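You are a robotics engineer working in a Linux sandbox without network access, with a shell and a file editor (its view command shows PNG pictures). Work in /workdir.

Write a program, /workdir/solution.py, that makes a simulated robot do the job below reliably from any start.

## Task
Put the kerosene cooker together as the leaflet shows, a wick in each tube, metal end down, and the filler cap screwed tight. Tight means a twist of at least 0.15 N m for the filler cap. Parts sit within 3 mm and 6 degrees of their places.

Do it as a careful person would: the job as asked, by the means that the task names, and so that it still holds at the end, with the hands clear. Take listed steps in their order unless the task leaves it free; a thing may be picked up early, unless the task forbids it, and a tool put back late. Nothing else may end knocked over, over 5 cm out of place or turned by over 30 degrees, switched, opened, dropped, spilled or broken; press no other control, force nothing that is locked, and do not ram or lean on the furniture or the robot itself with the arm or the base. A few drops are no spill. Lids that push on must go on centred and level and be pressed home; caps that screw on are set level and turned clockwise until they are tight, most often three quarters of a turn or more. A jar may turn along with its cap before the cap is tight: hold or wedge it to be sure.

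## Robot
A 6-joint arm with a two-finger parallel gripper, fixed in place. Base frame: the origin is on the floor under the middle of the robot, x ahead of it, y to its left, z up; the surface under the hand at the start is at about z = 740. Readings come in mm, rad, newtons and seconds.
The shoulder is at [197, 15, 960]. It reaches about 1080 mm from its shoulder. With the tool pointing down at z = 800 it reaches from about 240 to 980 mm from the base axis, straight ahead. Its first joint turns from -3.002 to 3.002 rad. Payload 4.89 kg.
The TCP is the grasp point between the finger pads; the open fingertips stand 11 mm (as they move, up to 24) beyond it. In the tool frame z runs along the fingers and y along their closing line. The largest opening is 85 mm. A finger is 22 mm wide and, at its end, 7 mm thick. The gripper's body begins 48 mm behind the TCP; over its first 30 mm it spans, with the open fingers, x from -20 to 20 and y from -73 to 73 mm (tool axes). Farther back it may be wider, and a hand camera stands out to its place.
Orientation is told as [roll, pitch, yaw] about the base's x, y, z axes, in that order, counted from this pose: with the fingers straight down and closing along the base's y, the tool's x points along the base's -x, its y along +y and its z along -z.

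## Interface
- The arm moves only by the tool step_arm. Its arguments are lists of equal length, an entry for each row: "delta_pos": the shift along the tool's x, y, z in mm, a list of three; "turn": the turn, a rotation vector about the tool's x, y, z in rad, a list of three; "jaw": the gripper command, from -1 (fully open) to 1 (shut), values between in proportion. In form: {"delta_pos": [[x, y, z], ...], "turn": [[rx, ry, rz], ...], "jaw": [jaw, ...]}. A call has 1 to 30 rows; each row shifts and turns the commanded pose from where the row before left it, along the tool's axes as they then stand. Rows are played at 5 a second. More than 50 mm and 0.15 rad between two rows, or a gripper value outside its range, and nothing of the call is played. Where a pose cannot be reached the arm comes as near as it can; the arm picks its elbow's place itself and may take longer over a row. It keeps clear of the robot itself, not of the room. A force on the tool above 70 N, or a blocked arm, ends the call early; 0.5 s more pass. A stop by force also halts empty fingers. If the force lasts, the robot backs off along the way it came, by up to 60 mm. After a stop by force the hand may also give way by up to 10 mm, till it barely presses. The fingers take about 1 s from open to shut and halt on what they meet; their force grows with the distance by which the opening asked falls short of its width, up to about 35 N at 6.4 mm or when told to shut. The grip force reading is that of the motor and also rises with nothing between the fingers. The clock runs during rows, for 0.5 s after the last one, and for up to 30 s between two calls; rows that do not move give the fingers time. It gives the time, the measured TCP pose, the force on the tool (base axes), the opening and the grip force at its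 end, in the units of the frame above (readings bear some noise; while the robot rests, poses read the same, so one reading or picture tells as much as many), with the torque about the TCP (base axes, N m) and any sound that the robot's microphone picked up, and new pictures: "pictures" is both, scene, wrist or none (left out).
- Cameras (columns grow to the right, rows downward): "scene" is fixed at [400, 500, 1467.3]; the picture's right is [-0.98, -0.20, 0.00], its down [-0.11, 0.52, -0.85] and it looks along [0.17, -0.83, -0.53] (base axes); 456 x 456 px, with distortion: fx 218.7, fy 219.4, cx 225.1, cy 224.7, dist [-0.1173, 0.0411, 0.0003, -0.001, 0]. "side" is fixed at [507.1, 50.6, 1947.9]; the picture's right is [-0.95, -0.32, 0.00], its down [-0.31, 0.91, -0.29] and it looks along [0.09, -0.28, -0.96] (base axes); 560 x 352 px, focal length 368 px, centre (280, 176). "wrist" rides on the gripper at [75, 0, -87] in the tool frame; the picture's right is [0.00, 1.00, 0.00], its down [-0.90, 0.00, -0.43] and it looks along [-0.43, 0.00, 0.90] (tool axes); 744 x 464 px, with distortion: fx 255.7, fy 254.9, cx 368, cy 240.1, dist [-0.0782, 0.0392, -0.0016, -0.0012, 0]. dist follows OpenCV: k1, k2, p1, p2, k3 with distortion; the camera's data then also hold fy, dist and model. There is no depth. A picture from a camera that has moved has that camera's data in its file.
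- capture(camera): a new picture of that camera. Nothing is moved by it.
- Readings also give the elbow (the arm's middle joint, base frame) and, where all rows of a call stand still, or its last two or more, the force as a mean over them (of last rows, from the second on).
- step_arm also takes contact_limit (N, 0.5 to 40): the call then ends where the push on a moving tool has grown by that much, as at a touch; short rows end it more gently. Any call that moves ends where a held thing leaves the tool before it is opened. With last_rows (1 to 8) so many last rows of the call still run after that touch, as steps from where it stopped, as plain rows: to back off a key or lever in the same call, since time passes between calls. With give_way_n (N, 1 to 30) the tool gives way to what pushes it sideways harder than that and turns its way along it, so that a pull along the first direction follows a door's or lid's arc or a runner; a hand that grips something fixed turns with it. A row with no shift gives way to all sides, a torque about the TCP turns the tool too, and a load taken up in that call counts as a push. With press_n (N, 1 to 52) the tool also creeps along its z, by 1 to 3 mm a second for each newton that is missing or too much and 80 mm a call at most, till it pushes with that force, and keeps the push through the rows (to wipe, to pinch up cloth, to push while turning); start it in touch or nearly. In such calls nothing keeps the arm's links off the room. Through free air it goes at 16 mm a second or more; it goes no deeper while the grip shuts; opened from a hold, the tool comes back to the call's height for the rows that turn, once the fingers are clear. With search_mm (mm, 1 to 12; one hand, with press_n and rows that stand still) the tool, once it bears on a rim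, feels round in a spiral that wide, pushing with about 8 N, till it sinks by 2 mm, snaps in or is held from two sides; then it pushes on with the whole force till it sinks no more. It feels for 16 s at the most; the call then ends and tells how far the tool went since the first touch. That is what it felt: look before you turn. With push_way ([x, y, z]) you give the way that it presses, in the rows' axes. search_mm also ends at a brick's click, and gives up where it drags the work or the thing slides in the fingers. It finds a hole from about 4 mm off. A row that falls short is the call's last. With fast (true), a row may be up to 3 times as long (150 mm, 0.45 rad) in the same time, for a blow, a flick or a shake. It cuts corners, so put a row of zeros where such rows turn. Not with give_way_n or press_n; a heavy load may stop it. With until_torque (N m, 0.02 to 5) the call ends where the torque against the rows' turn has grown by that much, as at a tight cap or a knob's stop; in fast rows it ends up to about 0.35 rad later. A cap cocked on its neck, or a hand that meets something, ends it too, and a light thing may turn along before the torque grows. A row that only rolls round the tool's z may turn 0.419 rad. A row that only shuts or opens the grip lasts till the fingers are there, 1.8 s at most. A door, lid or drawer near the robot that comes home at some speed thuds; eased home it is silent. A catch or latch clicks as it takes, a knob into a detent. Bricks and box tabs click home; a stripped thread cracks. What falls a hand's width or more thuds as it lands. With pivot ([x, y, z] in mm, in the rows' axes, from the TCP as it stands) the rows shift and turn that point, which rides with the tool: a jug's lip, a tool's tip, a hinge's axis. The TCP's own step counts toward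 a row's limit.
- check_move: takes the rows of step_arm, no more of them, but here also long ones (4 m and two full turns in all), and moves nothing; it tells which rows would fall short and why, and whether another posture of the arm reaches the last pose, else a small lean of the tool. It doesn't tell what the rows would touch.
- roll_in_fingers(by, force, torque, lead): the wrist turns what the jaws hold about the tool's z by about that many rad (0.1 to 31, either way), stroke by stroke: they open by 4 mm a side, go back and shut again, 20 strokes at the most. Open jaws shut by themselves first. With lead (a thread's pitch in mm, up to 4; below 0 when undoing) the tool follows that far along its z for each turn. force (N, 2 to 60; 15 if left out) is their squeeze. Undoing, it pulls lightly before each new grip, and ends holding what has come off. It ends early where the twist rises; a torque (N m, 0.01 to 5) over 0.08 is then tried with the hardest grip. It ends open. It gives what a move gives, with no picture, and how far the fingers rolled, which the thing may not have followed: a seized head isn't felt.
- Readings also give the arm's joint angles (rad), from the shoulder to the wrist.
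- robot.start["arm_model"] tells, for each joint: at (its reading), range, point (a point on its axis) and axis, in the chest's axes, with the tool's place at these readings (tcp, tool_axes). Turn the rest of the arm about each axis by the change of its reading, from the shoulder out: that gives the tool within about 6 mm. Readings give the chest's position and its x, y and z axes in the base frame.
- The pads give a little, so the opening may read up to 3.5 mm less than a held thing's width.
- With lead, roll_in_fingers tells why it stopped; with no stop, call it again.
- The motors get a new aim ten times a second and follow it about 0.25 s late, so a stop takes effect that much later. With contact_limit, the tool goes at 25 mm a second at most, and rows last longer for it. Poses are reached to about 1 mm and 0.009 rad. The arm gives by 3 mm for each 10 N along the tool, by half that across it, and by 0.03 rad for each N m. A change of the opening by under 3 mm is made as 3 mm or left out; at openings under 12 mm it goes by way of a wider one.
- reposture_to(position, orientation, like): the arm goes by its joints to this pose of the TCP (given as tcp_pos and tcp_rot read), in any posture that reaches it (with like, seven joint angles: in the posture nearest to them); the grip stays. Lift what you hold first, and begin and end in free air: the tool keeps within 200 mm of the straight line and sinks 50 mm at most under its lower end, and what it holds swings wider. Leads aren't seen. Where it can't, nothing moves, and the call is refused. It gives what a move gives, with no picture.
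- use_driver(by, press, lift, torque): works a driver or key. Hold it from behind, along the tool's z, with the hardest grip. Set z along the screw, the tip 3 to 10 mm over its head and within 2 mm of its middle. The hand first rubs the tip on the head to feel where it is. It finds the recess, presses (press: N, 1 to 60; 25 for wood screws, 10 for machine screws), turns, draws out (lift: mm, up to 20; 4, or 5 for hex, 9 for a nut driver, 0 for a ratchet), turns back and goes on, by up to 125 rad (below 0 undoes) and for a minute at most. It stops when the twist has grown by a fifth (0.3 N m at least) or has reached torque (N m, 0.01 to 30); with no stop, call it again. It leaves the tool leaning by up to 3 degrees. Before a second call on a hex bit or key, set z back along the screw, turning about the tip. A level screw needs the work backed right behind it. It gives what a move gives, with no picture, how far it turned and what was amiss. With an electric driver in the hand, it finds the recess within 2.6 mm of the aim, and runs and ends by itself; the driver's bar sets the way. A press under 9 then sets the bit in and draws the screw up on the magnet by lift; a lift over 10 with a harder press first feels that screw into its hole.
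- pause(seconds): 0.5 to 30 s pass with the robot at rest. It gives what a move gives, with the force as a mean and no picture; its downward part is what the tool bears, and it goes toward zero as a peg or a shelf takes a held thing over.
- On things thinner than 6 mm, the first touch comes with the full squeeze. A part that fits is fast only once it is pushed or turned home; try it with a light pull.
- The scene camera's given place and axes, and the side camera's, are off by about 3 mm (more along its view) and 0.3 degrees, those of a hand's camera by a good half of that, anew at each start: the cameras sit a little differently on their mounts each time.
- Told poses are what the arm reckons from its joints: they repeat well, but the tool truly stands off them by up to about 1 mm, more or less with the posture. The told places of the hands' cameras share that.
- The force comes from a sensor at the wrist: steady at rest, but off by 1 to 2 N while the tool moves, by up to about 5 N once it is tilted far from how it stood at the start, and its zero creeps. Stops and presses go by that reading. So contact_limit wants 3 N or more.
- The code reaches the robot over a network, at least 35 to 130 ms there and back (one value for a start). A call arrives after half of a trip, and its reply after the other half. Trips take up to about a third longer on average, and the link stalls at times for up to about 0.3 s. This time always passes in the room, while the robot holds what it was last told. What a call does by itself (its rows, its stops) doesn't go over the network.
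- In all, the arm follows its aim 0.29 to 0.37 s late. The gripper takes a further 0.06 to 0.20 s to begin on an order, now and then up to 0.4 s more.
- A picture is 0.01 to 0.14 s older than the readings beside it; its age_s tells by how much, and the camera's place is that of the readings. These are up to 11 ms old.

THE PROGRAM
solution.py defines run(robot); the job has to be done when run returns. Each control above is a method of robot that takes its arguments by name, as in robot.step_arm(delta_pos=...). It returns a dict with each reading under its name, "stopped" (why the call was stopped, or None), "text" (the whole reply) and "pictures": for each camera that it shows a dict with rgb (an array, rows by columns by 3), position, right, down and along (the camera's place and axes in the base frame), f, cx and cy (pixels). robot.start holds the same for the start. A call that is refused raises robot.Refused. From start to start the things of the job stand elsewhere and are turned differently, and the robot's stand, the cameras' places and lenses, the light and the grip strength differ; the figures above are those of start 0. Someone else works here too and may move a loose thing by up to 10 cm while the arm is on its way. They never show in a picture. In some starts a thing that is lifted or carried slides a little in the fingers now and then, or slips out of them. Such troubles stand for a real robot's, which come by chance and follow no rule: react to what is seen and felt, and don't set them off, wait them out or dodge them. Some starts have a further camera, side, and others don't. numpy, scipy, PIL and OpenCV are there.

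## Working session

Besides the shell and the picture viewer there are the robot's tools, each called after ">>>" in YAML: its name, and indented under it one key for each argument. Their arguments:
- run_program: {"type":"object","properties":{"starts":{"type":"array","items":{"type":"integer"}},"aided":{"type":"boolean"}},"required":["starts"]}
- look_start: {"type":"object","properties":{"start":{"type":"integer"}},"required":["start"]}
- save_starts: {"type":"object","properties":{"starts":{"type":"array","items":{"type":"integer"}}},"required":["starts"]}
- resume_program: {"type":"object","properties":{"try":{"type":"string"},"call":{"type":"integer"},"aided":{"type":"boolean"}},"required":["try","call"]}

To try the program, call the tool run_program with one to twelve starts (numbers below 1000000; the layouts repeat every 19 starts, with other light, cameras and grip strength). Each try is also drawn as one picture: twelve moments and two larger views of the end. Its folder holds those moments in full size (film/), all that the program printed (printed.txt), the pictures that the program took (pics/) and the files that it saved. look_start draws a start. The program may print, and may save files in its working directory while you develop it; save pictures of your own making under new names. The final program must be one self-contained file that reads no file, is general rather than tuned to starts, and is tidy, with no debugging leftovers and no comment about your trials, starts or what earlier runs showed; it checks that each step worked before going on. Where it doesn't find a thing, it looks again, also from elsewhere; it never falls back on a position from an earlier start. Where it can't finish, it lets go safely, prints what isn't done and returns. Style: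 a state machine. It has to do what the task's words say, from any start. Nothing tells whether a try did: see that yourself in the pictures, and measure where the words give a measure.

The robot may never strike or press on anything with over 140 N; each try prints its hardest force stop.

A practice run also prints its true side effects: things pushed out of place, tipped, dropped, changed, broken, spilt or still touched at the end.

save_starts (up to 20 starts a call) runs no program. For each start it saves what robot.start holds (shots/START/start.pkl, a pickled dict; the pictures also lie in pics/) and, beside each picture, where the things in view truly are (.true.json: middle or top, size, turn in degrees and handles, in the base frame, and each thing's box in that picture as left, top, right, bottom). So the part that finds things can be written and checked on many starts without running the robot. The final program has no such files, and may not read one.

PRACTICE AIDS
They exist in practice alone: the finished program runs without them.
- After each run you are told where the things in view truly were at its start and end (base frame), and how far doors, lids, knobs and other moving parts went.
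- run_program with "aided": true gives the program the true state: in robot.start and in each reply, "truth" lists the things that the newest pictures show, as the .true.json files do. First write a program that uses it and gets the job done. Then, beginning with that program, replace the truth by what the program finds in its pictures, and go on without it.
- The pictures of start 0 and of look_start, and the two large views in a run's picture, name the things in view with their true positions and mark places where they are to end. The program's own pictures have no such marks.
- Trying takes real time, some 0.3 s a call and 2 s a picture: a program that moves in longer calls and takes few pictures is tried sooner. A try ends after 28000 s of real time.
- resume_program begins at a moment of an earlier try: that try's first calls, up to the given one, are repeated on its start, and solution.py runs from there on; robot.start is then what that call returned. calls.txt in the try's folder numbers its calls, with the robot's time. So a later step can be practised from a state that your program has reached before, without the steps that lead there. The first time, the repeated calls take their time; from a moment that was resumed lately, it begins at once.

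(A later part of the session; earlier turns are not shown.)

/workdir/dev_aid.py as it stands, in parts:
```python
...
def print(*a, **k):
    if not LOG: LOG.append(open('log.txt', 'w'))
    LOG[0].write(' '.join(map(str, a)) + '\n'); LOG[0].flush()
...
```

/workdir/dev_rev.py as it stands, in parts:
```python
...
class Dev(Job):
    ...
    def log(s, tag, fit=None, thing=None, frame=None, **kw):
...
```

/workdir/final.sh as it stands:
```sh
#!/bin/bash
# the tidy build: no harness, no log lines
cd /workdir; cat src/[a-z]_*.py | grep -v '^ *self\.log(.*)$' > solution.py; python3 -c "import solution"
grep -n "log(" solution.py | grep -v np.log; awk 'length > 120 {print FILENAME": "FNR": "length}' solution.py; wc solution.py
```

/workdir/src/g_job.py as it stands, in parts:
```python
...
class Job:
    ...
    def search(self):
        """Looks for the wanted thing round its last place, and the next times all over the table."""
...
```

>>> run_program:
  starts: [229,231,228,216]
  aided: true

```text
start 229: the program ran to its end; ended at 929 s after 413 calls; force stops 0; side effects: none; picture: runs/034_start229/film.png
truly, at the start (base frame, mm): stove tank middle [683.0, -399.0, 791.0], turned 136.0 degrees; stove wick middle [631.0, -106.0, 777.0], turned -135.0 degrees; stove wick middle [607.0, -130.0, 777.0], turned -135.0 degrees; stove wick middle [583.0, -154.0, 777.0], turned -135.0 degrees; stove wick middle [559.0, -178.0, 777.0], turned -135.0 degrees; stove wick middle [535.0, -202.0, 777.0], turned -135.0 degrees; stove wick middle [511.0, -226.0, 777.0], turned -135.0 degrees; inner burner sleeve middle [465.0, -500.0, 782.0], turned -110.0 degrees; outer burner sleeve middle [397.0, -411.0, 780.0], turned -134.0 degrees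; heat shield middle [312.0, -556.0, 785.0], turned 68.0 degrees; stove leg middle [836.0, 74.0, 828.0], turned -139.0 degrees; stove leg middle [803.0, 44.0, 828.0], turned -139.0 degrees; stove leg middle [769.0, 15.0, 828.0], turned -139.0 degrees; top ring middle [934.0, -99.0, 749.0], turned 36.0 degrees; pot grate middle [441.0, -735.0, 754.0], turned -70.0 degrees; fuel strainer middle [284.0, -423.0, 754.0], turned 46.0 degrees
truly, at the end (base frame, mm): stove tank middle [683.0, -399.0, 791.0], turned 136.0 degrees; stove wick middle [657.0, -375.0, 826.0], turned 119.0 degrees; stove wick middle [649.0, -409.0, 826.0], turned 137.0 degrees; stove wick middle [674.0, -434.0, 826.0], turned -173.0 degrees; inner burner sleeve middle [683.0, -400.0, 877.0], turned -54.0 degrees; outer burner sleeve middle [683.0, -400.0, 875.0], turned -106.0 degrees; heat shield middle [683.0, -398.0, 880.0], turned 102.0 degrees; stove leg middle [655.0, -303.0, 875.0], turned 170.0 degrees; stove leg middle [613.0, -471.0, 875.0], turned -134.0 degrees; stove leg middle [780.0, -422.0, 875.0], turned 150.0 degrees; top ring middle [683.0, -399.0, 949.0], turned 16.0 degrees; pot grate middle [683.0, -400.0, 951.0], turned 1.0 degrees; fuel strainer middle [750.0, -328.0, 828.0], turned 28.0 degrees; filler cap middle [750.0, -328.0, 839.0], turned -53.0 degrees; leaflet middle [1056.0, -435.0, 873.0], turned -149.0 degrees; wick holder middle [571.0, -166.0, 753.0], turned -135.0 degrees
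Setback: forced miss.
Setback: the hand met something.
The cooker is put together and its filler cap is tight.

start 231: the program ran to its end; ended at 984 s after 419 calls; force stops 0; side effects: none; picture: runs/034_start231/film.png
truly, at the start (base frame, mm): stove tank middle [679.0, -218.0, 791.0], turned -137.0 degrees; stove wick middle [683.0, 41.0, 777.0], turned -144.0 degrees; stove wick middle [655.0, 21.0, 777.0], turned -144.0 degrees; stove wick middle [627.0, 1.0, 777.0], turned -144.0 degrees; stove wick middle [600.0, -18.0, 777.0], turned -144.0 degrees; stove wick middle [572.0, -38.0, 777.0], turned -144.0 degrees; stove wick middle [544.0, -58.0, 777.0], turned -144.0 degrees; inner burner sleeve middle [609.0, -421.0, 782.0], turned 33.0 degrees; outer burner sleeve middle [433.0, -298.0, 780.0], turned -139.0 degrees; heat shield middle [258.0, -437.0, 785.0], turned -135.0 degrees; stove leg middle [867.0, 216.0, 828.0], turned -147.0 degrees; stove leg middle [830.0, 191.0, 828.0], turned -147.0 degrees; stove leg middle [792.0, 166.0, 828.0], turned -147.0 degrees; top ring middle [945.0, 28.0, 749.0], turned 48.0 degrees; pot grate middle [452.0, -555.0, 754.0], turned -6.0 degrees; fuel strainer middle [551.0, -386.0, 754.0], turned 146.0 degrees
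truly, at the end (base frame, mm): stove tank middle [679.0, -218.0, 791.0], turned -137.0 degrees; stove wick middle [671.0, -183.0, 826.0], turned 164.0 degrees; stove wick middle [653.0, -243.0, 826.0], turned 163.0 degrees; inner burner sleeve middle [679.0, -218.0, 877.0], turned 12.0 degrees; outer burner sleeve middle [679.0, -218.0, 875.0], turned -116.0 degrees; heat shield middle [679.0, -218.0, 880.0], turned -81.0 degrees; stove leg middle [582.0, -241.0, 875.0], turned -156.0 degrees; stove leg middle [707.0, -122.0, 875.0], turned 113.0 degrees; stove leg middle [747.0, -291.0, 875.0], turned 178.0 degrees; top ring middle [679.0, -217.0, 949.0], turned -16.0 degrees; pot grate middle [679.0, -218.0, 951.0], turned 89.0 degrees; fuel strainer middle [611.0, -147.0, 828.0], turned 131.0 degrees; filler cap middle [611.0, -147.0, 839.0], turned 85.0 degrees; wick holder middle [613.0, -9.0, 753.0], turned -144.0 degrees; leaflet middle [1020.0, -372.0, 873.0], turned -137.0 degrees
Setback: forced miss.
Setback: the inner sleeve slipped out.
Setback: the hand met something.
The cooker is put together and its filler cap is tight.

start 228: the program ran to its end; ended at 1000 s after 427 calls; force stops 0; side effects: none; picture: runs/034_start228/film.png
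truly, at the start (base frame, mm): stove tank middle [735.0, -372.0, 791.0], turned -133.0 degrees; stove wick middle [800.0, -47.0, 777.0], turned -144.0 degrees; stove wick middle [772.0, -67.0, 777.0], turned -144.0 degrees; stove wick middle [745.0, -87.0, 777.0], turned -144.0 degrees; stove wick middle [717.0, -107.0, 777.0], turned -144.0 degrees; stove wick middle [690.0, -127.0, 777.0], turned -144.0 degrees; stove wick middle [662.0, -146.0, 777.0], turned -144.0 degrees; inner burner sleeve middle [578.0, -515.0, 782.0], turned -128.0 degrees; outer burner sleeve middle [466.0, -413.0, 780.0], turned -131.0 degrees; heat shield middle [322.0, -577.0, 785.0], turned -172.0 degrees; stove leg middle [908.0, 68.0, 828.0], turned -140.0 degrees; stove leg middle [874.0, 39.0, 828.0], turned -140.0 degrees; stove leg middle [840.0, 10.0, 828.0], turned -140.0 degrees; top ring middle [997.0, -140.0, 749.0], turned -58.0 degrees; pot grate middle [457.0, -762.0, 754.0], turned 16.0 degrees; fuel strainer middle [661.0, -218.0, 754.0], turned 153.0 degrees
truly, at the end (base frame, mm): stove tank middle [735.0, -372.0, 791.0], turned -133.0 degrees; stove wick middle [700.0, -365.0, 826.0], turned 77.0 degrees; stove wick middle [725.0, -339.0, 826.0], turned 167.0 degrees; stove wick middle [711.0, -399.0, 826.0], turned 157.0 degrees; inner burner sleeve middle [735.0, -372.0, 877.0], turned -71.0 degrees; outer burner sleeve middle [734.0, -373.0, 875.0], turned -113.0 degrees; heat shield middle [735.0, -372.0, 880.0], turned -135.0 degrees; stove leg middle [639.0, -402.0, 875.0], turned -145.0 degrees; stove leg middle [758.0, -275.0, 875.0], turned 117.0 degrees; stove leg middle [808.0, -440.0, 875.0], turned -102.0 degrees; top ring middle [734.0, -373.0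, 949.0], turned -133.0 degrees; pot grate middle [735.0, -373.0, 952.0], turned 92.0 degrees; fuel strainer middle [663.0, -306.0, 828.0], turned -168.0 degrees; filler cap middle [663.0, -306.0, 839.0], turned -111.0 degrees; wick holder middle [731.0, -97.0, 753.0], turned -144.0 degrees
Setback: forced miss.
Setback: the hand met something.
Setback: the outer sleeve was not where it was seen.
The cooker is put together and its filler cap is tight.

start 216: the program ran to its end; ended at 922 s after 423 calls; force stops 0; side effects: none; picture: runs/034_start216/film.png
truly, at the start (base frame, mm): stove tank middle [803.0, -184.0, 791.0], turned 47.0 degrees; stove wick middle [646.0, -22.0, 777.0], turned -137.0 degrees; inner burner sleeve middle [607.0, -332.0, 782.0], turned 159.0 degrees; outer burner sleeve middle [453.0, -264.0, 780.0], turned -48.0 degrees; heat shield middle [294.0, -510.0, 785.0], turned -105.0 degrees; stove leg middle [930.0, 192.0, 828.0], turned -151.0 degrees; stove leg middle [891.0, 170.0, 828.0], turned -151.0 degrees; stove leg middle [852.0, 148.0, 828.0], turned -151.0 degrees; top ring middle [1048.0, -12.0, 749.0], turned -142.0 degrees; pot grate middle [706.0, -500.0, 754.0], turned 98.0 degrees; fuel strainer middle [619.0, -138.0, 754.0], turned 1.0 degrees; filler cap middle [588.0, -215.0, 748.0], turned -144.0 degrees
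truly, at the end (base frame, mm): stove tank middle [803.0, -185.0, 791.0], turned 47.0 degrees; stove wick middle [768.0, -177.0, 826.0], turned 127.0 degrees; stove wick middle [792.0, -151.0, 826.0], turned 168.0 degrees; stove wick middle [779.0, -211.0, 826.0], turned 167.0 degrees; inner burner sleeve middle [803.0, -185.0, 877.0], turned 131.0 degrees; outer burner sleeve middle [802.0, -185.0, 875.0], turned -29.0 degrees; heat shield middle [803.0, -185.0, 880.0], turned -57.0 degrees; stove leg middle [729.0, -117.0, 875.0], turned -172.0 degrees; stove leg middle [781.0, -282.0, 875.0], turned -103.0 degrees; stove leg middle [898.0, -155.0, 875.0], turned -172.0 degrees; top ring middle [803.0, -186.0, 949.0], turned 168.0 degrees; pot grate middle [803.0, -186.0, 951.0], turned -177.0 degrees; fuel strainer middle [874.0, -251.0, 828.0], turned -34.0 degrees; filler cap middle [875.0, -251.0, 839.0], turned -139.0 degrees; wick holder middle [709.0, 36.0, 753.0], turned -137.0 degrees; leaflet middle [1146.0, -316.0, 873.0], turned -135.0 degrees
Setback: forced miss.
Setback: the hand met something.
The cooker is put together and its filler cap is tight.
```

```bash
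cd /workdir && grep -hE "stale|found again" runs/034_*/log.txt | cut -c1-75 | awk 'NR<=14' ; cat > t_marg.py <<'EOF'
# lowest fit qualities per step and part over aided logs, where the fit was in fact right
import sys, re, glob, numpy as np, collections
Q = collections.defaultdict(list); E = collections.defaultdict(list)
for f in sorted(p for k in sys.argv[1:] for p in glob.glob(f'/workdir/runs/{k}_*/log.txt')):
    kind = None; last = None
    for l in open(f):
        m = re.search(r'choose ([a-z ]+?) cost', l)
        if m: kind = m[1]
        m = re.match(r'\s*(\d+)\s+\S+ (locate|in hand|tank|check) q (\S+) .*?(?:true-fit \[(.*?)\]|$)', l)
        if m and kind:
            e = np.array(m[4].split(), float) if m[4] else None
            if e is None or np.hypot(*e[:2]) < 5: Q[m[2], kind].append(float(m[3]))
            if m[2] == 'in hand': last = e
            if m[2] == 'tank' and last is not None and e is not None: E[kind].append(np.hypot(*(last - e)[:2])); last = None
for step in ('locate', 'in hand', 'tank', 'check'):
    print(step)
    for (s, k), q in Q.items():
        if s == step: print(f'   {k:13s} n {len(q):4d} low', np.sort(q)[:4].tolist(), 'med %.2f' % np.median(q), ('err>2.5: %d max %.1f' % ((np.array(E[k]) > 2.5).sum(), max(E[k])) if step == 'in hand' and E[k] else ''))
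EOF
python3 t_marg.py 021 027 028 034
```

```text
   stale outer sleeve
  36   98.4 found again tank by [0.6 0.4 0. ]
  36   98.4 found again wick holder by [-0.2  0.8  0. ]
  36   98.4 found again outer sleeve by [55.8 42.9  0. ]
  36   98.4 found again inner sleeve by [-0.   0.5  0. ]
  36   98.4 found again filler cap by [-0.2 -0.6 -0. ]
 250  579.7 found again top ring by [-0.8  1.  -0. ]
 250  579.7 found again wick holder by [-0.5  0.4 -0. ]
   stale outer sleeve
  36   99.6 found again tank by [0.7 0.3 0. ]
  36   99.6 found again top ring by [-0.2  0.7 -0. ]
  36   99.6 found again wick holder by [-0.3  0.4 -0. ]
  36   99.6 found again filler cap by [-0.2 -0.9  0. ]
 244  597.1 found again top ring by [-0.5  1.9 -0. ]
locate
   strainer      n   32 low [0.49, 0.51, 0.55, 0.57] med 0.66 
   filler cap    n   30 low [0.0, 0.0, 0.4, 0.45] med 0.57 
   wick          n  168 low [0.38, 0.5, 0.52, 0.52] med 0.77 
   inner sleeve  n   33 low [0.4, 0.41, 0.64, 0.87] med 0.99 
   outer sleeve  n   29 low [0.4, 0.47, 0.49, 0.5] med 0.59 
   heat shield   n   29 low [0.47, 0.53, 0.54, 0.55] med 0.68 
   leg           n   83 low [0.73, 0.73, 0.73, 0.75] med 0.85 
   top ring      n   28 low [0.58, 0.62, 0.64, 0.64] med 0.70 
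   grate         n   29 low [0.64, 0.72, 0.72, 0.73] med 0.77 
in hand
   strainer      n   57 low [0.4, 0.41, 0.43, 0.45] med 0.62 err>2.5: 1 max 83.6
   filler cap    n   84 low [0.24, 0.27, 0.3, 0.3] med 0.54 err>2.5: 0 max 1.8
   wick          n  337 low [0.51, 0.52, 0.54, 0.54] med 0.77 err>2.5: 2 max 6.1
   inner sleeve  n   86 low [0.65, 0.66, 0.67, 0.67] med 0.84 err>2.5: 0 max 1.0
   outer sleeve  n   83 low [0.63, 0.66, 0.69, 0.7] med 0.79 err>2.5: 1 max 2.8
   heat shield   n   96 low [0.53, 0.57, 0.61, 0.64] med 0.84 err>2.5: 6 max 4.9
   leg           n  258 low [0.2, 0.27, 0.35, 0.37] med 0.60 err>2.5: 68 max 11.9
   top ring      n   84 low [0.42, 0.47, 0.48, 0.49] med 0.63 err>2.5: 4 max 4.5
   grate         n   82 low [0.26, 0.38, 0.42, 0.42] med 0.66 err>2.5: 0 max 2.4
tank
   strainer      n  104 low [0.51, 0.56, 0.56, 0.56] med 0.72 
   filler cap    n  169 low [0.45, 0.46, 0.46, 0.48] med 0.71 
   wick          n  626 low [0.49, 0.49, 0.5, 0.51] med 0.74 
   inner sleeve  n  112 low [0.63, 0.63, 0.64, 0.64] med 0.73 
   outer sleeve  n  112 low [0.52, 0.55, 0.57, 0.57] med 0.73 
   heat shield   n  124 low [0.35, 0.38, 0.42, 0.42] med 0.56 
   leg           n  361 low [0.32, 0.34, 0.34, 0.35] med 0.58 
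   top ring      n  110 low [0.3, 0.31, 0.32, 0.34] med 0.46 
   grate         n  109 low [0.24, 0.26, 0.29, 0.31] med 0.41 
check
   strainer      n   28 low [0.39, 0.42, 0.43, 0.43] med 0.57 
   filler cap    n   57 low [0.2, 0.23, 0.24, 0.24] med 0.38 
   wick          n  168 low [0.61, 0.71, 0.71, 0.71] med 0.91 
   inner sleeve  n   28 low [0.58, 0.61, 0.61, 0.62] med 0.74 
   outer sleeve  n   28 low [0.6, 0.62, 0.66, 0.67] med 0.74 
   heat shield   n   28 low [0.67, 0.67, 0.69, 0.69] med 0.73 
   leg           n   82 low [0.39, 0.41, 0.45, 0.45] med 0.67 
   top ring      n   27 low [0.51, 0.56, 0.56, 0.57] med 0.63 
   grate         n   27 low [0.44, 0.46, 0.49, 0.49] med 0.53 
```

```bash
cd /workdir && python3 t_marg.py 028 034 | sed -n '11,20p'; for f in runs/028_*/log.txt runs/034_*/log.txt; do awk -v f=$f '/choose leg/{on=1} /choose top ring/{on=0} on' $f | grep -E "in hand|!!|confirm" | sed -E 's/ n [0-9]+ sx/ sx/; s/ r \[[^]]*\]//; s/ z \[.*//; s/ p \[.*off/ off/' | awk -v f=${f:5:12} '{print f, $0}'; done > /tmp/legs.txt; python3 - <<'EOF'
import re, numpy as np
L = open('/tmp/legs.txt').read().splitlines(); n = 0
for l in L:
    m = re.search(r'true-fit \[(.*?)\]', l)
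    if '!!' in l or (m and np.hypot(*np.array(m[1].split(), float)[:2]) > 3.2):
        n += 1
        if n < 25: print(l[:135])
print(n, len(L))
EOF
grep -h "locate q 0.00" runs/02[178]_*/log.txt | cut -c1-140
```

```text
in hand
   strainer      n   25 low [0.4, 0.43, 0.45, 0.46] med 0.60 err>2.5: 1 max 83.6
   filler cap    n   36 low [0.3, 0.3, 0.3, 0.3] med 0.56 err>2.5: 0 max 1.3
   wick          n  144 low [0.51, 0.52, 0.54, 0.54] med 0.75 err>2.5: 0 max 1.8
   inner sleeve  n   38 low [0.65, 0.67, 0.76, 0.76] med 0.85 err>2.5: 0 max 0.9
   outer sleeve  n   36 low [0.63, 0.66, 0.69, 0.7] med 0.78 err>2.5: 0 max 1.0
   heat shield   n   39 low [0.53, 0.57, 0.64, 0.67] med 0.82 err>2.5: 5 max 4.9
   leg           n  113 low [0.35, 0.37, 0.4, 0.41] med 0.55 err>2.5: 9 max 3.3
   top ring      n   37 low [0.47, 0.49, 0.55, 0.56] med 0.64 err>2.5: 0 max 2.5
   grate         n   37 low [0.26, 0.42, 0.42, 0.45] med 0.65 err>2.5: 0 max 2.4
028_start162  457 1117.2 in hand q 0.45 sx 0.7 d [-0.4  0.7  0.2] | true-fit [-3.1  1.8  0.1] tilt 0 (0.5)
028_start162  505 1207.1 in hand q 0.51 sx 0.5 d [ 0.1 -0.9  0. ] | true-fit [-3.   2.9 -0.1] tilt 1 (0.2)
028_start162  508 1211.6 in hand q 0.48 sx 0.5 d [-1.5 -0.   0. ] | true-fit [-3.4  2.2 -0.6] tilt 2 (0.7)
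028_start165  307  676.3 !! the leg did not go in p [ 744.3 -229.3  947.4] F [ 0.3 -0.9  0.9] w 14.1 g 28.6
034_start216  352  786.1 in hand q 0.44 sx 0.5 d [ 0.  -0.5 -0.1] | true-fit [-3.2 -1.3 -0.2] tilt 1 (0.8)
5 151
  47  114.6 locate q 0.00 n 65 sx 1.8 d [-4.3  3.3  0. ] r [ 0. -0.  0.]
  30   80.5 locate q 0.00 n 51 sx 2.4 d [5.  0.6 0. ] r [0. 0. 0.] | true-fit [-70.2 -17.2   0.5] tilt 0 (0.0) z [740.0, 769.0]
  50  122.1 locate q 0.00 n 67 sx 3.0 d [1.4 5.6 0. ] r [ 0. -0.  0.]
```

```bash
cd /workdir && rm -rf src_v10 && cp -r src src_v10 && ./final.sh; md5sum solution.py; wc -l solution.py; diff runs/032_start224/solution.py solution.py | grep '^>' | cut -c1-130; awk 'length>120' solution.py | wc -l; grep -c "self.log" solution.py
```

```text
 1891 10896 91262 solution.py
784ce1368d0333aba71686301b6d394f  solution.py
1891 solution.py
> def cap_outline(tint):
>     def outline(sketch):
>         sketch.rim(16.4, 17, tint, side=-1)
>         sketch.rim(16.1, 17, ANY, side=1)
>         sketch.rim(16.9, 0.3, tint, side=1)
>         sketch.flanks(17.1, 2, 14, tint)
>     return outline
> def handled_wick_outline(sketch):
>     """Between the fingers its top lies in shadow, and its metal end may glint."""
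>     sketch.rim(4.9, 62, ANY, count=44)
>     sketch.rim(4.9, 12.5, -LIGHTER, side=1, count=26)
>     sketch.rim(4.7, 0.3, ANY, side=1)
>     sketch.flanks(4.8, 14, 60, ANY, spacing=5)
> 
> 
>     handled_outline: object = None      # suits it better once it has been taken up
> CAP = Kind("filler cap", cap_outline(PALER), [drum(17.2, 0, 16.5)], likeness=0.2,
>            handled_outline=cap_outline(ANY), tumbles=(SIDE, np.pi),
> WICK = Kind("wick", wick_outline, [drum(5, 0, 62)],
>             handled_outline=handled_wick_outline, sway=0.02, tumbles=(SIDE, np.pi),
>                   [drum(25, 0, 28, at=(x, 0)) for x in np.linspace(-40, 40, 5)], turns=2, likeness=0.1)
>             special = kind.tumbled_outline if pose.tumbled else self.handled and kind.handled_outline
>             (special or kind.outline)(sketch)
>         self.blocked = []       # tool poses from which the work on the present part came to nothing
>     def standing(self):
>         """The things that stand upright on the table itself."""
>         return [t for t in self.things if not (t.base or t.perched or t.pose.tumbled)]
> 
>     def tried(self, tool):
>         """Whether the hand was blocked at about this place, turned about this way."""
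>         return any(apart(tool.p, pose.p) < 80 and np.linalg.norm(turn_vector(pose.R.T @ tool.R)) < 0.6
>                    for pose in self.blocked)
> 
>             tried = np.array([self.tried(tools[k]) for k in able])
>             costs[able] = (np.maximum(20 - gaps, 0) ** 2).sum(1) + 6 * rolls ** 2 + AWKWARD * tried
>     def find(self, thing, others, share=1.0):
>         """The upright thing's pose, or None if nothing on the patch has that share of its likeness."""
>         return pose if likeness > share * thing.kind.likeness else None
>     def seek_round_hand(self, thing):
>         """The state that starts such a search after a look at what may be in the hand's way."""
>         self.seek(thing)
>         return self.review
> 
>         return self.setback("the hand met something", self.seek_round_hand(self.bench.tank))
>         """Finds the parts and holders in the pictures of the sweeps; after the last, a faint likeness will do."""
>             pose = chart.find(thing, bench.things, share=0.3 if self.sweeps == len(SWEEPS) else 1.0)
>             again = self.retake if part.perched else self.seek_round_hand(part.base or part)
>         self.part, self.setbacks, self.bench.blocked = None, 0, []
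>     def review(self):
>         """Finds anew the things round the hand that no longer stand where they were seen."""
>         bench, spot = self.bench, self.arm.pose
>         bench.blocked.append(spot)
>         views = self.look_around(spot.p)
>         for thing in bench.standing():
>             if thing is not self.wanted and apart(thing.pose.p, spot.p) < 240 + thing.kind.radius:
>                 pose = self.chart(views, [thing.middle], 130 + thing.kind.radius).find(thing, bench.others(thing))
>                 if pose and apart(pose.p, thing.pose.p) > 6:
>                     thing.place(pose)
>         return self.inspect
> 
>         least = kind.likeness / (4 if kind.tumbles or self.searches > len(SWEEPS) else 1)
0
0
```

>>> run_program:
  starts: [232,233,234,235,236,237,238,239]

```text
start 232: the program ran to its end; ended at 866 s after 393 calls; force stops 0; side effects: none; picture: runs/035_start232/film.png
truly, at the start (base frame, mm): stove tank middle [782.0, -273.0, 791.0], turned -152.0 degrees; stove wick middle [865.0, 114.0, 777.0], turned -128.0 degrees; stove wick middle [844.0, 88.0, 777.0], turned -128.0 degrees; stove wick middle [823.0, 61.0, 777.0], turned -128.0 degrees; stove wick middle [802.0, 34.0, 777.0], turned -128.0 degrees; stove wick middle [780.0, 8.0, 777.0], turned -128.0 degrees; stove wick middle [759.0, -19.0, 777.0], turned -128.0 degrees; inner burner sleeve middle [553.0, -206.0, 782.0], turned -46.0 degrees; outer burner sleeve middle [485.0, -305.0, 780.0], turned -126.0 degrees; heat shield middle [425.0, -482.0, 785.0], turned 81.0 degrees; stove leg middle [1014.0, 179.0, 828.0], turned -150.0 degrees; stove leg middle [975.0, 156.0, 828.0], turned -150.0 degrees; stove leg middle [936.0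, 133.0, 828.0], turned -150.0 degrees; top ring middle [1062.0, -36.0, 749.0], turned -129.0 degrees; pot grate middle [595.0, -622.0, 754.0], turned -152.0 degrees; fuel strainer middle [599.0, -136.0, 754.0], turned 26.0 degrees
truly, at the end (base frame, mm): stove tank middle [782.0, -273.0, 791.0], turned -152.0 degrees; stove wick middle [752.0, -254.0, 826.0], turned -73.0 degrees; stove wick middle [750.0, -290.0, 826.0], turned 148.0 degrees; stove wick middle [784.0, -238.0, 826.0], turned 148.0 degrees; inner burner sleeve middle [781.0, -273.0, 878.0], turned -39.0 degrees; outer burner sleeve middle [782.0, -273.0, 875.0], turned -99.0 degrees; heat shield middle [783.0, -273.0, 880.0], turned 118.0 degrees; stove leg middle [682.0, -269.0, 875.0], turned -172.0 degrees; stove leg middle [836.0, -188.0, 875.0], turned 118.0 degrees; stove leg middle [828.0, -362.0, 875.0], turned -82.0 degrees; top ring middle [781.0, -271.0, 949.0], turned -152.0 degrees; pot grate middle [783.0, -272.0, 952.0], turned -109.0 degrees; fuel strainer middle [736.0, -186.0, 828.0], turned -16.0 degrees; filler cap middle [737.0, -186.0, 839.0], turned -86.0 degrees; leaflet middle [1155.0, -330.0, 873.0], turned -126.0 degrees
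Setback: the top ring is hard to reach.
The cooker is put together and its filler cap is tight.

start 233: the program ran to its end; ended at 936 s after 412 calls; force stops 0; side effects: none; picture: runs/035_start233/film.png
truly, at the start (base frame, mm): stove tank middle [710.0, -202.0, 791.0], turned -139.0 degrees; stove wick middle [769.0, 107.0, 777.0], turned -132.0 degrees; stove wick middle [746.0, 82.0, 777.0], turned -132.0 degrees; stove wick middle [723.0, 57.0, 777.0], turned -132.0 degrees; stove wick middle [700.0, 32.0, 777.0], turned -132.0 degrees; stove wick middle [677.0, 7.0, 777.0], turned -132.0 degrees; stove wick middle [655.0, -18.0, 777.0], turned -132.0 degrees; inner burner sleeve middle [603.0, -395.0, 782.0], turned -91.0 degrees; outer burner sleeve middle [425.0, -183.0, 780.0], turned -94.0 degrees; heat shield middle [324.0, -411.0, 785.0], turned 173.0 degrees; stove leg middle [929.0, 269.0, 828.0], turned -150.0 degrees; stove leg middle [890.0, 247.0, 828.0], turned -150.0 degrees; stove leg middle [851.0, 224.0, 828.0], turned -150.0 degrees; top ring middle [957.0, 18.0, 749.0], turned -52.0 degrees; pot grate middle [501.0, -560.0, 754.0], turned -73.0 degrees; fuel strainer middle [618.0, -61.0, 754.0], turned -74.0 degrees
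truly, at the end (base frame, mm): stove tank middle [710.0, -202.0, 791.0], turned -139.0 degrees; stove wick middle [676.0, -191.0, 826.0], turned 119.0 degrees; stove wick middle [683.0, -226.0, 826.0], turned 152.0 degrees; stove wick middle [703.0, -167.0, 826.0], turned 162.0 degrees; inner burner sleeve middle [710.0, -203.0, 877.0], turned -70.0 degrees; outer burner sleeve middle [711.0, -202.0, 875.0], turned -82.0 degrees; heat shield middle [710.0, -202.0, 880.0], turned -107.0 degrees; stove leg middle [613.0, -222.0, 875.0], turned -175.0 degrees; stove leg middle [742.0, -107.0, 875.0], turned 111.0 degrees; stove leg middle [776.0, -277.0, 875.0], turned -179.0 degrees; top ring middle [711.0, -202.0, 949.0], turned -18.0 degrees; pot grate middle [710.0, -202.0, 952.0], turned -4.0 degrees; fuel strainer middle [646.0, -128.0, 828.0], turned -5.0 degrees; filler cap middle [645.0, -128.0, 839.0], turned -120.0 degrees; leaflet middle [1041.0, -316.0, 873.0], turned -127.0 degrees; wick holder middle [712.0, 44.0, 753.0], turned -132.0 degrees
Setback: the fingers missed the heat shield.
Setback: the grate slipped out.
The cooker is put together and its filler cap is tight.

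start 234: the program ran to its end; ended at 1129 s after 497 calls; force stops 0; side effects: none; picture: runs/035_start234/film.png
truly, at the start (base frame, mm): stove tank middle [780.0, -209.0, 791.0], turned 48.0 degrees; stove wick middle [774.0, 111.0, 777.0], turned -132.0 degrees; stove wick middle [752.0, 86.0, 777.0], turned -132.0 degrees; stove wick middle [729.0, 61.0, 777.0], turned -132.0 degrees; stove wick middle [706.0, 35.0, 777.0], turned -132.0 degrees; stove wick middle [683.0, 10.0, 777.0], turned -132.0 degrees; stove wick middle [661.0, -15.0, 777.0], turned -132.0 degrees; inner burner sleeve middle [672.0, -398.0, 782.0], turned -110.0 degrees; outer burner sleeve middle [513.0, -251.0, 780.0], turned -135.0 degrees; heat shield middle [370.0, -401.0, 785.0], turned -141.0 degrees; stove leg middle [962.0, 277.0, 828.0], turned -136.0 degrees; stove leg middle [930.0, 246.0, 828.0], turned -136.0 degrees; stove leg middle [897.0, 214.0, 828.0], turned -136.0 degrees; top ring middle [992.0, 7.0, 749.0], turned -114.0 degrees; pot grate middle [546.0, -551.0, 754.0], turned 178.0 degrees; fuel strainer middle [610.0, -109.0, 754.0], turned 13.0 degrees
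truly, at the end (base frame, mm): stove tank middle [780.0, -209.0, 791.0], turned 48.0 degrees; stove wick middle [745.0, -201.0, 826.0], turned 127.0 degrees; stove wick middle [769.0, -175.0, 826.0], turned 168.0 degrees; stove wick middle [756.0, -236.0, 826.0], turned -147.0 degrees; inner burner sleeve middle [780.0, -210.0, 877.0], turned -92.0 degrees; outer burner sleeve middle [779.0, -210.0, 875.0], turned -117.0 degrees; heat shield middle [779.0, -209.0, 880.0], turned -101.0 degrees; stove leg middle [706.0, -142.0, 875.0], turned 95.0 degrees; stove leg middle [759.0, -307.0, 875.0], turned -90.0 degrees; stove leg middle [875.0, -178.0, 875.0], turned -172.0 degrees; top ring middle [779.0, -210.0, 949.0], turned 168.0 degrees; pot grate middle [779.0, -210.0, 951.0], turned -86.0 degrees; fuel strainer middle [852.0, -275.0, 828.0], turned -10.0 degrees; filler cap middle [852.0, -275.0, 839.0], turned 167.0 degrees; leaflet middle [1137.0, -273.0, 873.0], turned -125.0 degrees; wick holder middle [718.0, 48.0, 753.0], turned -132.0 degrees
Setback: the strainer did not go in.
Setback: the strainer did not sit straight.
Setback: the strainer did not go in.
Setback: the leg slipped out.
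Setback: the leg has fallen over.
Setback: the leg has fallen over.
The cooker is put together and its filler cap is tight.

start 235: the program ran to its end; ended at 986 s after 417 calls; force stops 0; side effects: none; picture: runs/035_start235/film.png
truly, at the start (base frame, mm): stove tank middle [803.0, -184.0, 791.0], turned 47.0 degrees; stove wick middle [771.0, 94.0, 777.0], turned -137.0 degrees; stove wick middle [746.0, 71.0, 777.0], turned -137.0 degrees; stove wick middle [721.0, 47.0, 777.0], turned -137.0 degrees; stove wick middle [696.0, 24.0, 777.0], turned -137.0 degrees; stove wick middle [671.0, 1.0, 777.0], turned -137.0 degrees; stove wick middle [646.0, -22.0, 777.0], turned -137.0 degrees; inner burner sleeve middle [607.0, -332.0, 782.0], turned 159.0 degrees; outer burner sleeve middle [453.0, -264.0, 780.0], turned -48.0 degrees; heat shield middle [294.0, -510.0, 785.0], turned -105.0 degrees; stove leg middle [930.0, 192.0, 828.0], turned -151.0 degrees; stove leg middle [891.0, 171.0, 828.0], turned -151.0 degrees; stove leg middle [852.0, 149.0, 828.0], turned -151.0 degrees; top ring middle [1048.0, -12.0, 749.0], turned -142.0 degrees; pot grate middle [706.0, -500.0, 754.0], turned 98.0 degrees; fuel strainer middle [619.0, -137.0, 754.0], turned 1.0 degrees
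truly, at the end (base frame, mm): stove tank middle [803.0, -184.0, 791.0], turned 48.0 degrees; stove wick middle [768.0, -176.0, 826.0], turned 125.0 degrees; stove wick middle [792.0, -150.0, 826.0], turned 157.0 degrees; stove wick middle [778.0, -211.0, 826.0], turned 158.0 degrees; inner burner sleeve middle [802.0, -185.0, 877.0], turned -114.0 degrees; outer burner sleeve middle [803.0, -185.0, 875.0], turned -30.0 degrees; heat shield middle [802.0, -185.0, 880.0], turned -59.0 degrees; stove leg middle [729.0, -117.0, 875.0], turned -173.0 degrees; stove leg middle [781.0, -282.0, 875.0], turned -103.0 degrees; stove leg middle [898.0, -154.0, 875.0], turned -173.0 degrees; top ring middle [801.0, -184.0, 949.0], turned 168.0 degrees; pot grate middle [802.0, -184.0, 951.0], turned -177.0 degrees; fuel strainer middle [875.0, -250.0, 828.0], turned -1.0 degrees; filler cap middle [875.0, -250.0, 839.0], turned -138.0 degrees; wick holder middle [709.0, 36.0, 753.0], turned -137.0 degrees; leaflet middle [1146.0, -316.0, 873.0], turned -135.0 degrees
Setback: the inner sleeve slipped out.
Setback: the inner sleeve has fallen over.
The cooker is put together and its filler cap is tight.

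start 236: the program ran to its end; ended at 1298 s after 546 calls; force stops 0; side effects: none; picture: runs/035_start236/film.png
truly, at the start (base frame, mm): stove tank middle [839.0, -223.0, 791.0], turned 148.0 degrees; stove wick middle [783.0, 41.0, 777.0], turned -129.0 degrees; stove wick middle [762.0, 15.0, 777.0], turned -129.0 degrees; stove wick middle [740.0, -11.0, 777.0], turned -129.0 degrees; stove wick middle [718.0, -37.0, 777.0], turned -129.0 degrees; stove wick middle [697.0, -64.0, 777.0], turned -129.0 degrees; inner burner sleeve middle [614.0, -304.0, 782.0], turned -39.0 degrees; outer burner sleeve middle [514.0, -354.0, 780.0], turned -45.0 degrees; heat shield middle [411.0, -461.0, 785.0], turned -115.0 degrees; stove leg middle [950.0, 182.0, 828.0], turned -136.0 degrees; stove leg middle [918.0, 150.0, 828.0], turned -136.0 degrees; stove leg middle [886.0, 119.0, 828.0], turned -136.0 degrees; top ring middle [1077.0, 12.0, 749.0], turned 166.0 degrees; pot grate middle [612.0, -626.0, 754.0], turned -4.0 degrees; fuel strainer middle [661.0, -117.0, 754.0], turned -44.0 degrees; filler cap middle [625.0, -177.0, 748.0], turned -43.0 degrees
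truly, at the end (base frame, mm): stove tank middle [839.0, -223.0, 791.0], turned 148.0 degrees; stove wick middle [809.0, -204.0, 826.0], turned -63.0 degrees; stove wick middle [841.0, -188.0, 826.0], turned 148.0 degrees; stove wick middle [838.0, -259.0, 826.0], turned -134.0 degrees; inner burner sleeve middle [839.0, -224.0, 877.0], turned 66.0 degrees; outer burner sleeve middle [839.0, -224.0, 875.0], turned -16.0 degrees; heat shield middle [839.0, -224.0, 880.0], turned -87.0 degrees; stove leg middle [792.0, -134.0, 875.0], turned 178.0 degrees; stove leg middle [786.0, -308.0, 875.0], turned -128.0 degrees; stove leg middle [940.0, -227.0, 875.0], turned -152.0 degrees; top ring middle [839.0, -223.0, 949.0], turned 148.0 degrees; pot grate middle [839.0, -224.0, 951.0], turned 103.0 degrees; fuel strainer middle [891.0, -141.0, 828.0], turned -75.0 degrees; filler cap middle [891.0, -140.0, 839.0], turned -9.0 degrees; wick holder middle [751.0, 2.0, 753.0], turned -129.0 degrees; leaflet middle [1175.0, -324.0, 873.0], turned -143.0 degrees
Setback: the inner sleeve slipped out.
Setback: the inner sleeve slipped out.
Setback: the inner sleeve has fallen over.
Setback: the inner sleeve has fallen over.
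Setback: the heat shield slipped out.
Setback: the top ring is hard to reach.
Setback: the top ring slipped out.
The cooker is put together and its filler cap is tight.

start 237: the program ran to its end; ended at 840 s after 383 calls; force stops 0; side effects: none; picture: runs/035_start237/film.png
truly, at the start (base frame, mm): stove tank middle [669.0, -283.0, 791.0], turned -132.0 degrees; stove wick middle [688.0, 12.0, 777.0], turned -136.0 degrees; stove wick middle [664.0, -11.0, 777.0], turned -136.0 degrees; stove wick middle [640.0, -35.0, 777.0], turned -136.0 degrees; stove wick middle [616.0, -59.0, 777.0], turned -136.0 degrees; stove wick middle [591.0, -83.0, 777.0], turned -136.0 degrees; stove wick middle [567.0, -107.0, 777.0], turned -136.0 degrees; inner burner sleeve middle [521.0, -489.0, 782.0], turned -51.0 degrees; outer burner sleeve middle [378.0, -383.0, 780.0], turned -163.0 degrees; heat shield middle [246.0, -523.0, 785.0], turned -18.0 degrees; stove leg middle [822.0, 148.0, 828.0], turned -130.0 degrees; stove leg middle [793.0, 114.0, 828.0], turned -130.0 degrees; stove leg middle [764.0, 79.0, 828.0], turned -130.0 degrees; top ring middle [912.0, -103.0, 749.0], turned -36.0 degrees; pot grate middle [605.0, -662.0, 754.0], turned 38.0 degrees; fuel strainer middle [482.0, -348.0, 754.0], turned -145.0 degrees
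truly, at the end (base frame, mm): stove tank middle [670.0, -283.0, 791.0], turned -132.0 degrees; stove wick middle [659.0, -248.0, 826.0], turned 168.0 degrees; stove wick middle [646.0, -310.0, 826.0], turned 168.0 degrees; inner burner sleeve middle [670.0, -282.0, 878.0], turned -21.0 degrees; outer burner sleeve middle [670.0, -282.0, 875.0], turned -137.0 degrees; heat shield middle [669.0, -283.0, 880.0], turned 31.0 degrees; stove leg middle [574.0, -313.0, 875.0], turned -132.0 degrees; stove leg middle [691.0, -185.0, 875.0], turned 109.0 degrees; stove leg middle [744.0, -350.0, 875.0], turned 127.0 degrees; top ring middle [670.0, -282.0, 949.0], turned -13.0 degrees; pot grate middle [669.0, -282.0, 952.0], turned 92.0 degrees; fuel strainer middle [598.0, -217.0, 828.0], turned -165.0 degrees; filler cap middle [597.0, -217.0, 839.0], turned -174.0 degrees; wick holder middle [628.0, -47.0, 753.0], turned -136.0 degrees; leaflet middle [1080.0, -313.0, 873.0], turned -139.0 degrees
Setback: the leg slipped out.
The cooker is put together and its filler cap is tight.

start 238: the program ran to its end; ended at 791 s after 373 calls; force stops 0; side effects: none; picture: runs/035_start238/film.png
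truly, at the start (base frame, mm): stove tank middle [767.0, -389.0, 791.0], turned -129.0 degrees; stove wick middle [753.0, -88.0, 777.0], turned -139.0 degrees; stove wick middle [728.0, -111.0, 777.0], turned -139.0 degrees; stove wick middle [702.0, -133.0, 777.0], turned -139.0 degrees; stove wick middle [677.0, -155.0, 777.0], turned -139.0 degrees; inner burner sleeve middle [637.0, -551.0, 782.0], turned -125.0 degrees; outer burner sleeve middle [438.0, -462.0, 780.0], turned -11.0 degrees; heat shield middle [324.0, -574.0, 785.0], turned -42.0 degrees; stove leg middle [899.0, 70.0, 828.0], turned -129.0 degrees; stove leg middle [870.0, 35.0, 828.0], turned -129.0 degrees; stove leg middle [842.0, 0.0, 828.0], turned -129.0 degrees; top ring middle [998.0, -126.0, 749.0], turned -44.0 degrees; pot grate middle [517.0, -684.0, 754.0], turned -102.0 degrees; fuel strainer middle [560.0, -420.0, 754.0], turned -138.0 degrees; filler cap middle [659.0, -224.0, 748.0], turned 70.0 degrees; wick holder middle [741.0, -100.0, 753.0], turned -139.0 degrees
truly, at the end (base frame, mm): stove tank middle [767.0, -389.0, 791.0], turned -129.0 degrees; stove wick middle [731.0, -383.0, 826.0], turned 70.0 degrees; stove wick middle [755.0, -355.0, 826.0], turned 171.0 degrees; stove wick middle [745.0, -417.0, 826.0], turned 161.0 degrees; inner burner sleeve middle [767.0, -389.0, 877.0], turned -115.0 degrees; outer burner sleeve middle [767.0, -388.0, 875.0], turned 9.0 degrees; heat shield middle [767.0, -389.0, 880.0], turned -1.0 degrees; stove leg middle [673.0, -425.0, 875.0], turned -120.0 degrees; stove leg middle [783.0, -289.0, 875.0], turned 121.0 degrees; stove leg middle [844.0, -452.0, 875.0], turned 171.0 degrees; top ring middle [766.0, -389.0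, 949.0], turned -129.0 degrees; pot grate middle [767.0, -389.0, 951.0], turned 6.0 degrees; fuel strainer middle [691.0, -327.0, 828.0], turned -152.0 degrees; filler cap middle [691.0, -327.0, 839.0], turned 74.0 degrees; leaflet middle [1096.0, -531.0, 873.0], turned -134.0 degrees; wick holder middle [741.0, -100.0, 753.0], turned -139.0 degrees
The cooker is put together and its filler cap is tight.

start 239: the program ran to its end; ended at 923 s after 410 calls; force stops 0; side effects: none; picture: runs/035_start239/film.png
truly, at the start (base frame, mm): stove tank middle [733.0, -175.0, 791.0], turned 124.0 degrees; stove wick middle [803.0, 167.0, 777.0], turned -136.0 degrees; stove wick middle [779.0, 143.0, 777.0], turned -136.0 degrees; stove wick middle [754.0, 120.0, 777.0], turned -136.0 degrees; stove wick middle [730.0, 96.0, 777.0], turned -136.0 degrees; stove wick middle [705.0, 73.0, 777.0], turned -136.0 degrees; stove wick middle [680.0, 49.0, 777.0], turned -136.0 degrees; inner burner sleeve middle [684.0, -451.0, 782.0], turned -157.0 degrees; outer burner sleeve middle [434.0, -274.0, 780.0], turned -7.0 degrees; heat shield middle [334.0, -455.0, 785.0], turned -163.0 degrees; stove leg middle [925.0, 276.0, 828.0], turned -134.0 degrees; stove leg middle [893.0, 244.0, 828.0], turned -134.0 degrees; stove leg middle [862.0, 212.0, 828.0], turned -134.0 degrees; top ring middle [965.0, 32.0, 749.0], turned -66.0 degrees; pot grate middle [551.0, -588.0, 754.0], turned 11.0 degrees; fuel strainer middle [509.0, -150.0, 754.0], turned -47.0 degrees
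truly, at the end (base frame, mm): stove tank middle [733.0, -175.0, 791.0], turned 124.0 degrees; stove wick middle [697.0, -179.0, 826.0], turned 124.0 degrees; stove wick middle [713.0, -145.0, 826.0], turned 174.0 degrees; stove wick middle [718.0, -208.0, 826.0], turned 174.0 degrees; stove wick middle [749.0, -143.0, 826.0], turned 124.0 degrees; inner burner sleeve middle [734.0, -175.0, 877.0], turned -133.0 degrees; outer burner sleeve middle [733.0, -175.0, 875.0], turned 28.0 degrees; heat shield middle [733.0, -176.0, 880.0], turned -116.0 degrees; stove leg middle [651.0, -232.0, 875.0], turned -126.0 degrees; stove leg middle [726.0, -76.0, 875.0], turned 134.0 degrees; stove leg middle [824.0, -218.0, 875.0], turned 144.0 degrees; top ring middle [733.0, -175.0, 949.0], turned 4.0 degrees; pot grate middle [733.0, -175.0, 951.0], turned 79.0 degrees; fuel strainer middle [814.0, -120.0, 828.0], turned -38.0 degrees; filler cap middle [814.0, -120.0, 839.0], turned -76.0 degrees; leaflet middle [1031.0, -310.0, 873.0], turned -140.0 degrees
Setback: the fingers missed the top ring.
The cooker is put together and its filler cap is tight.
```

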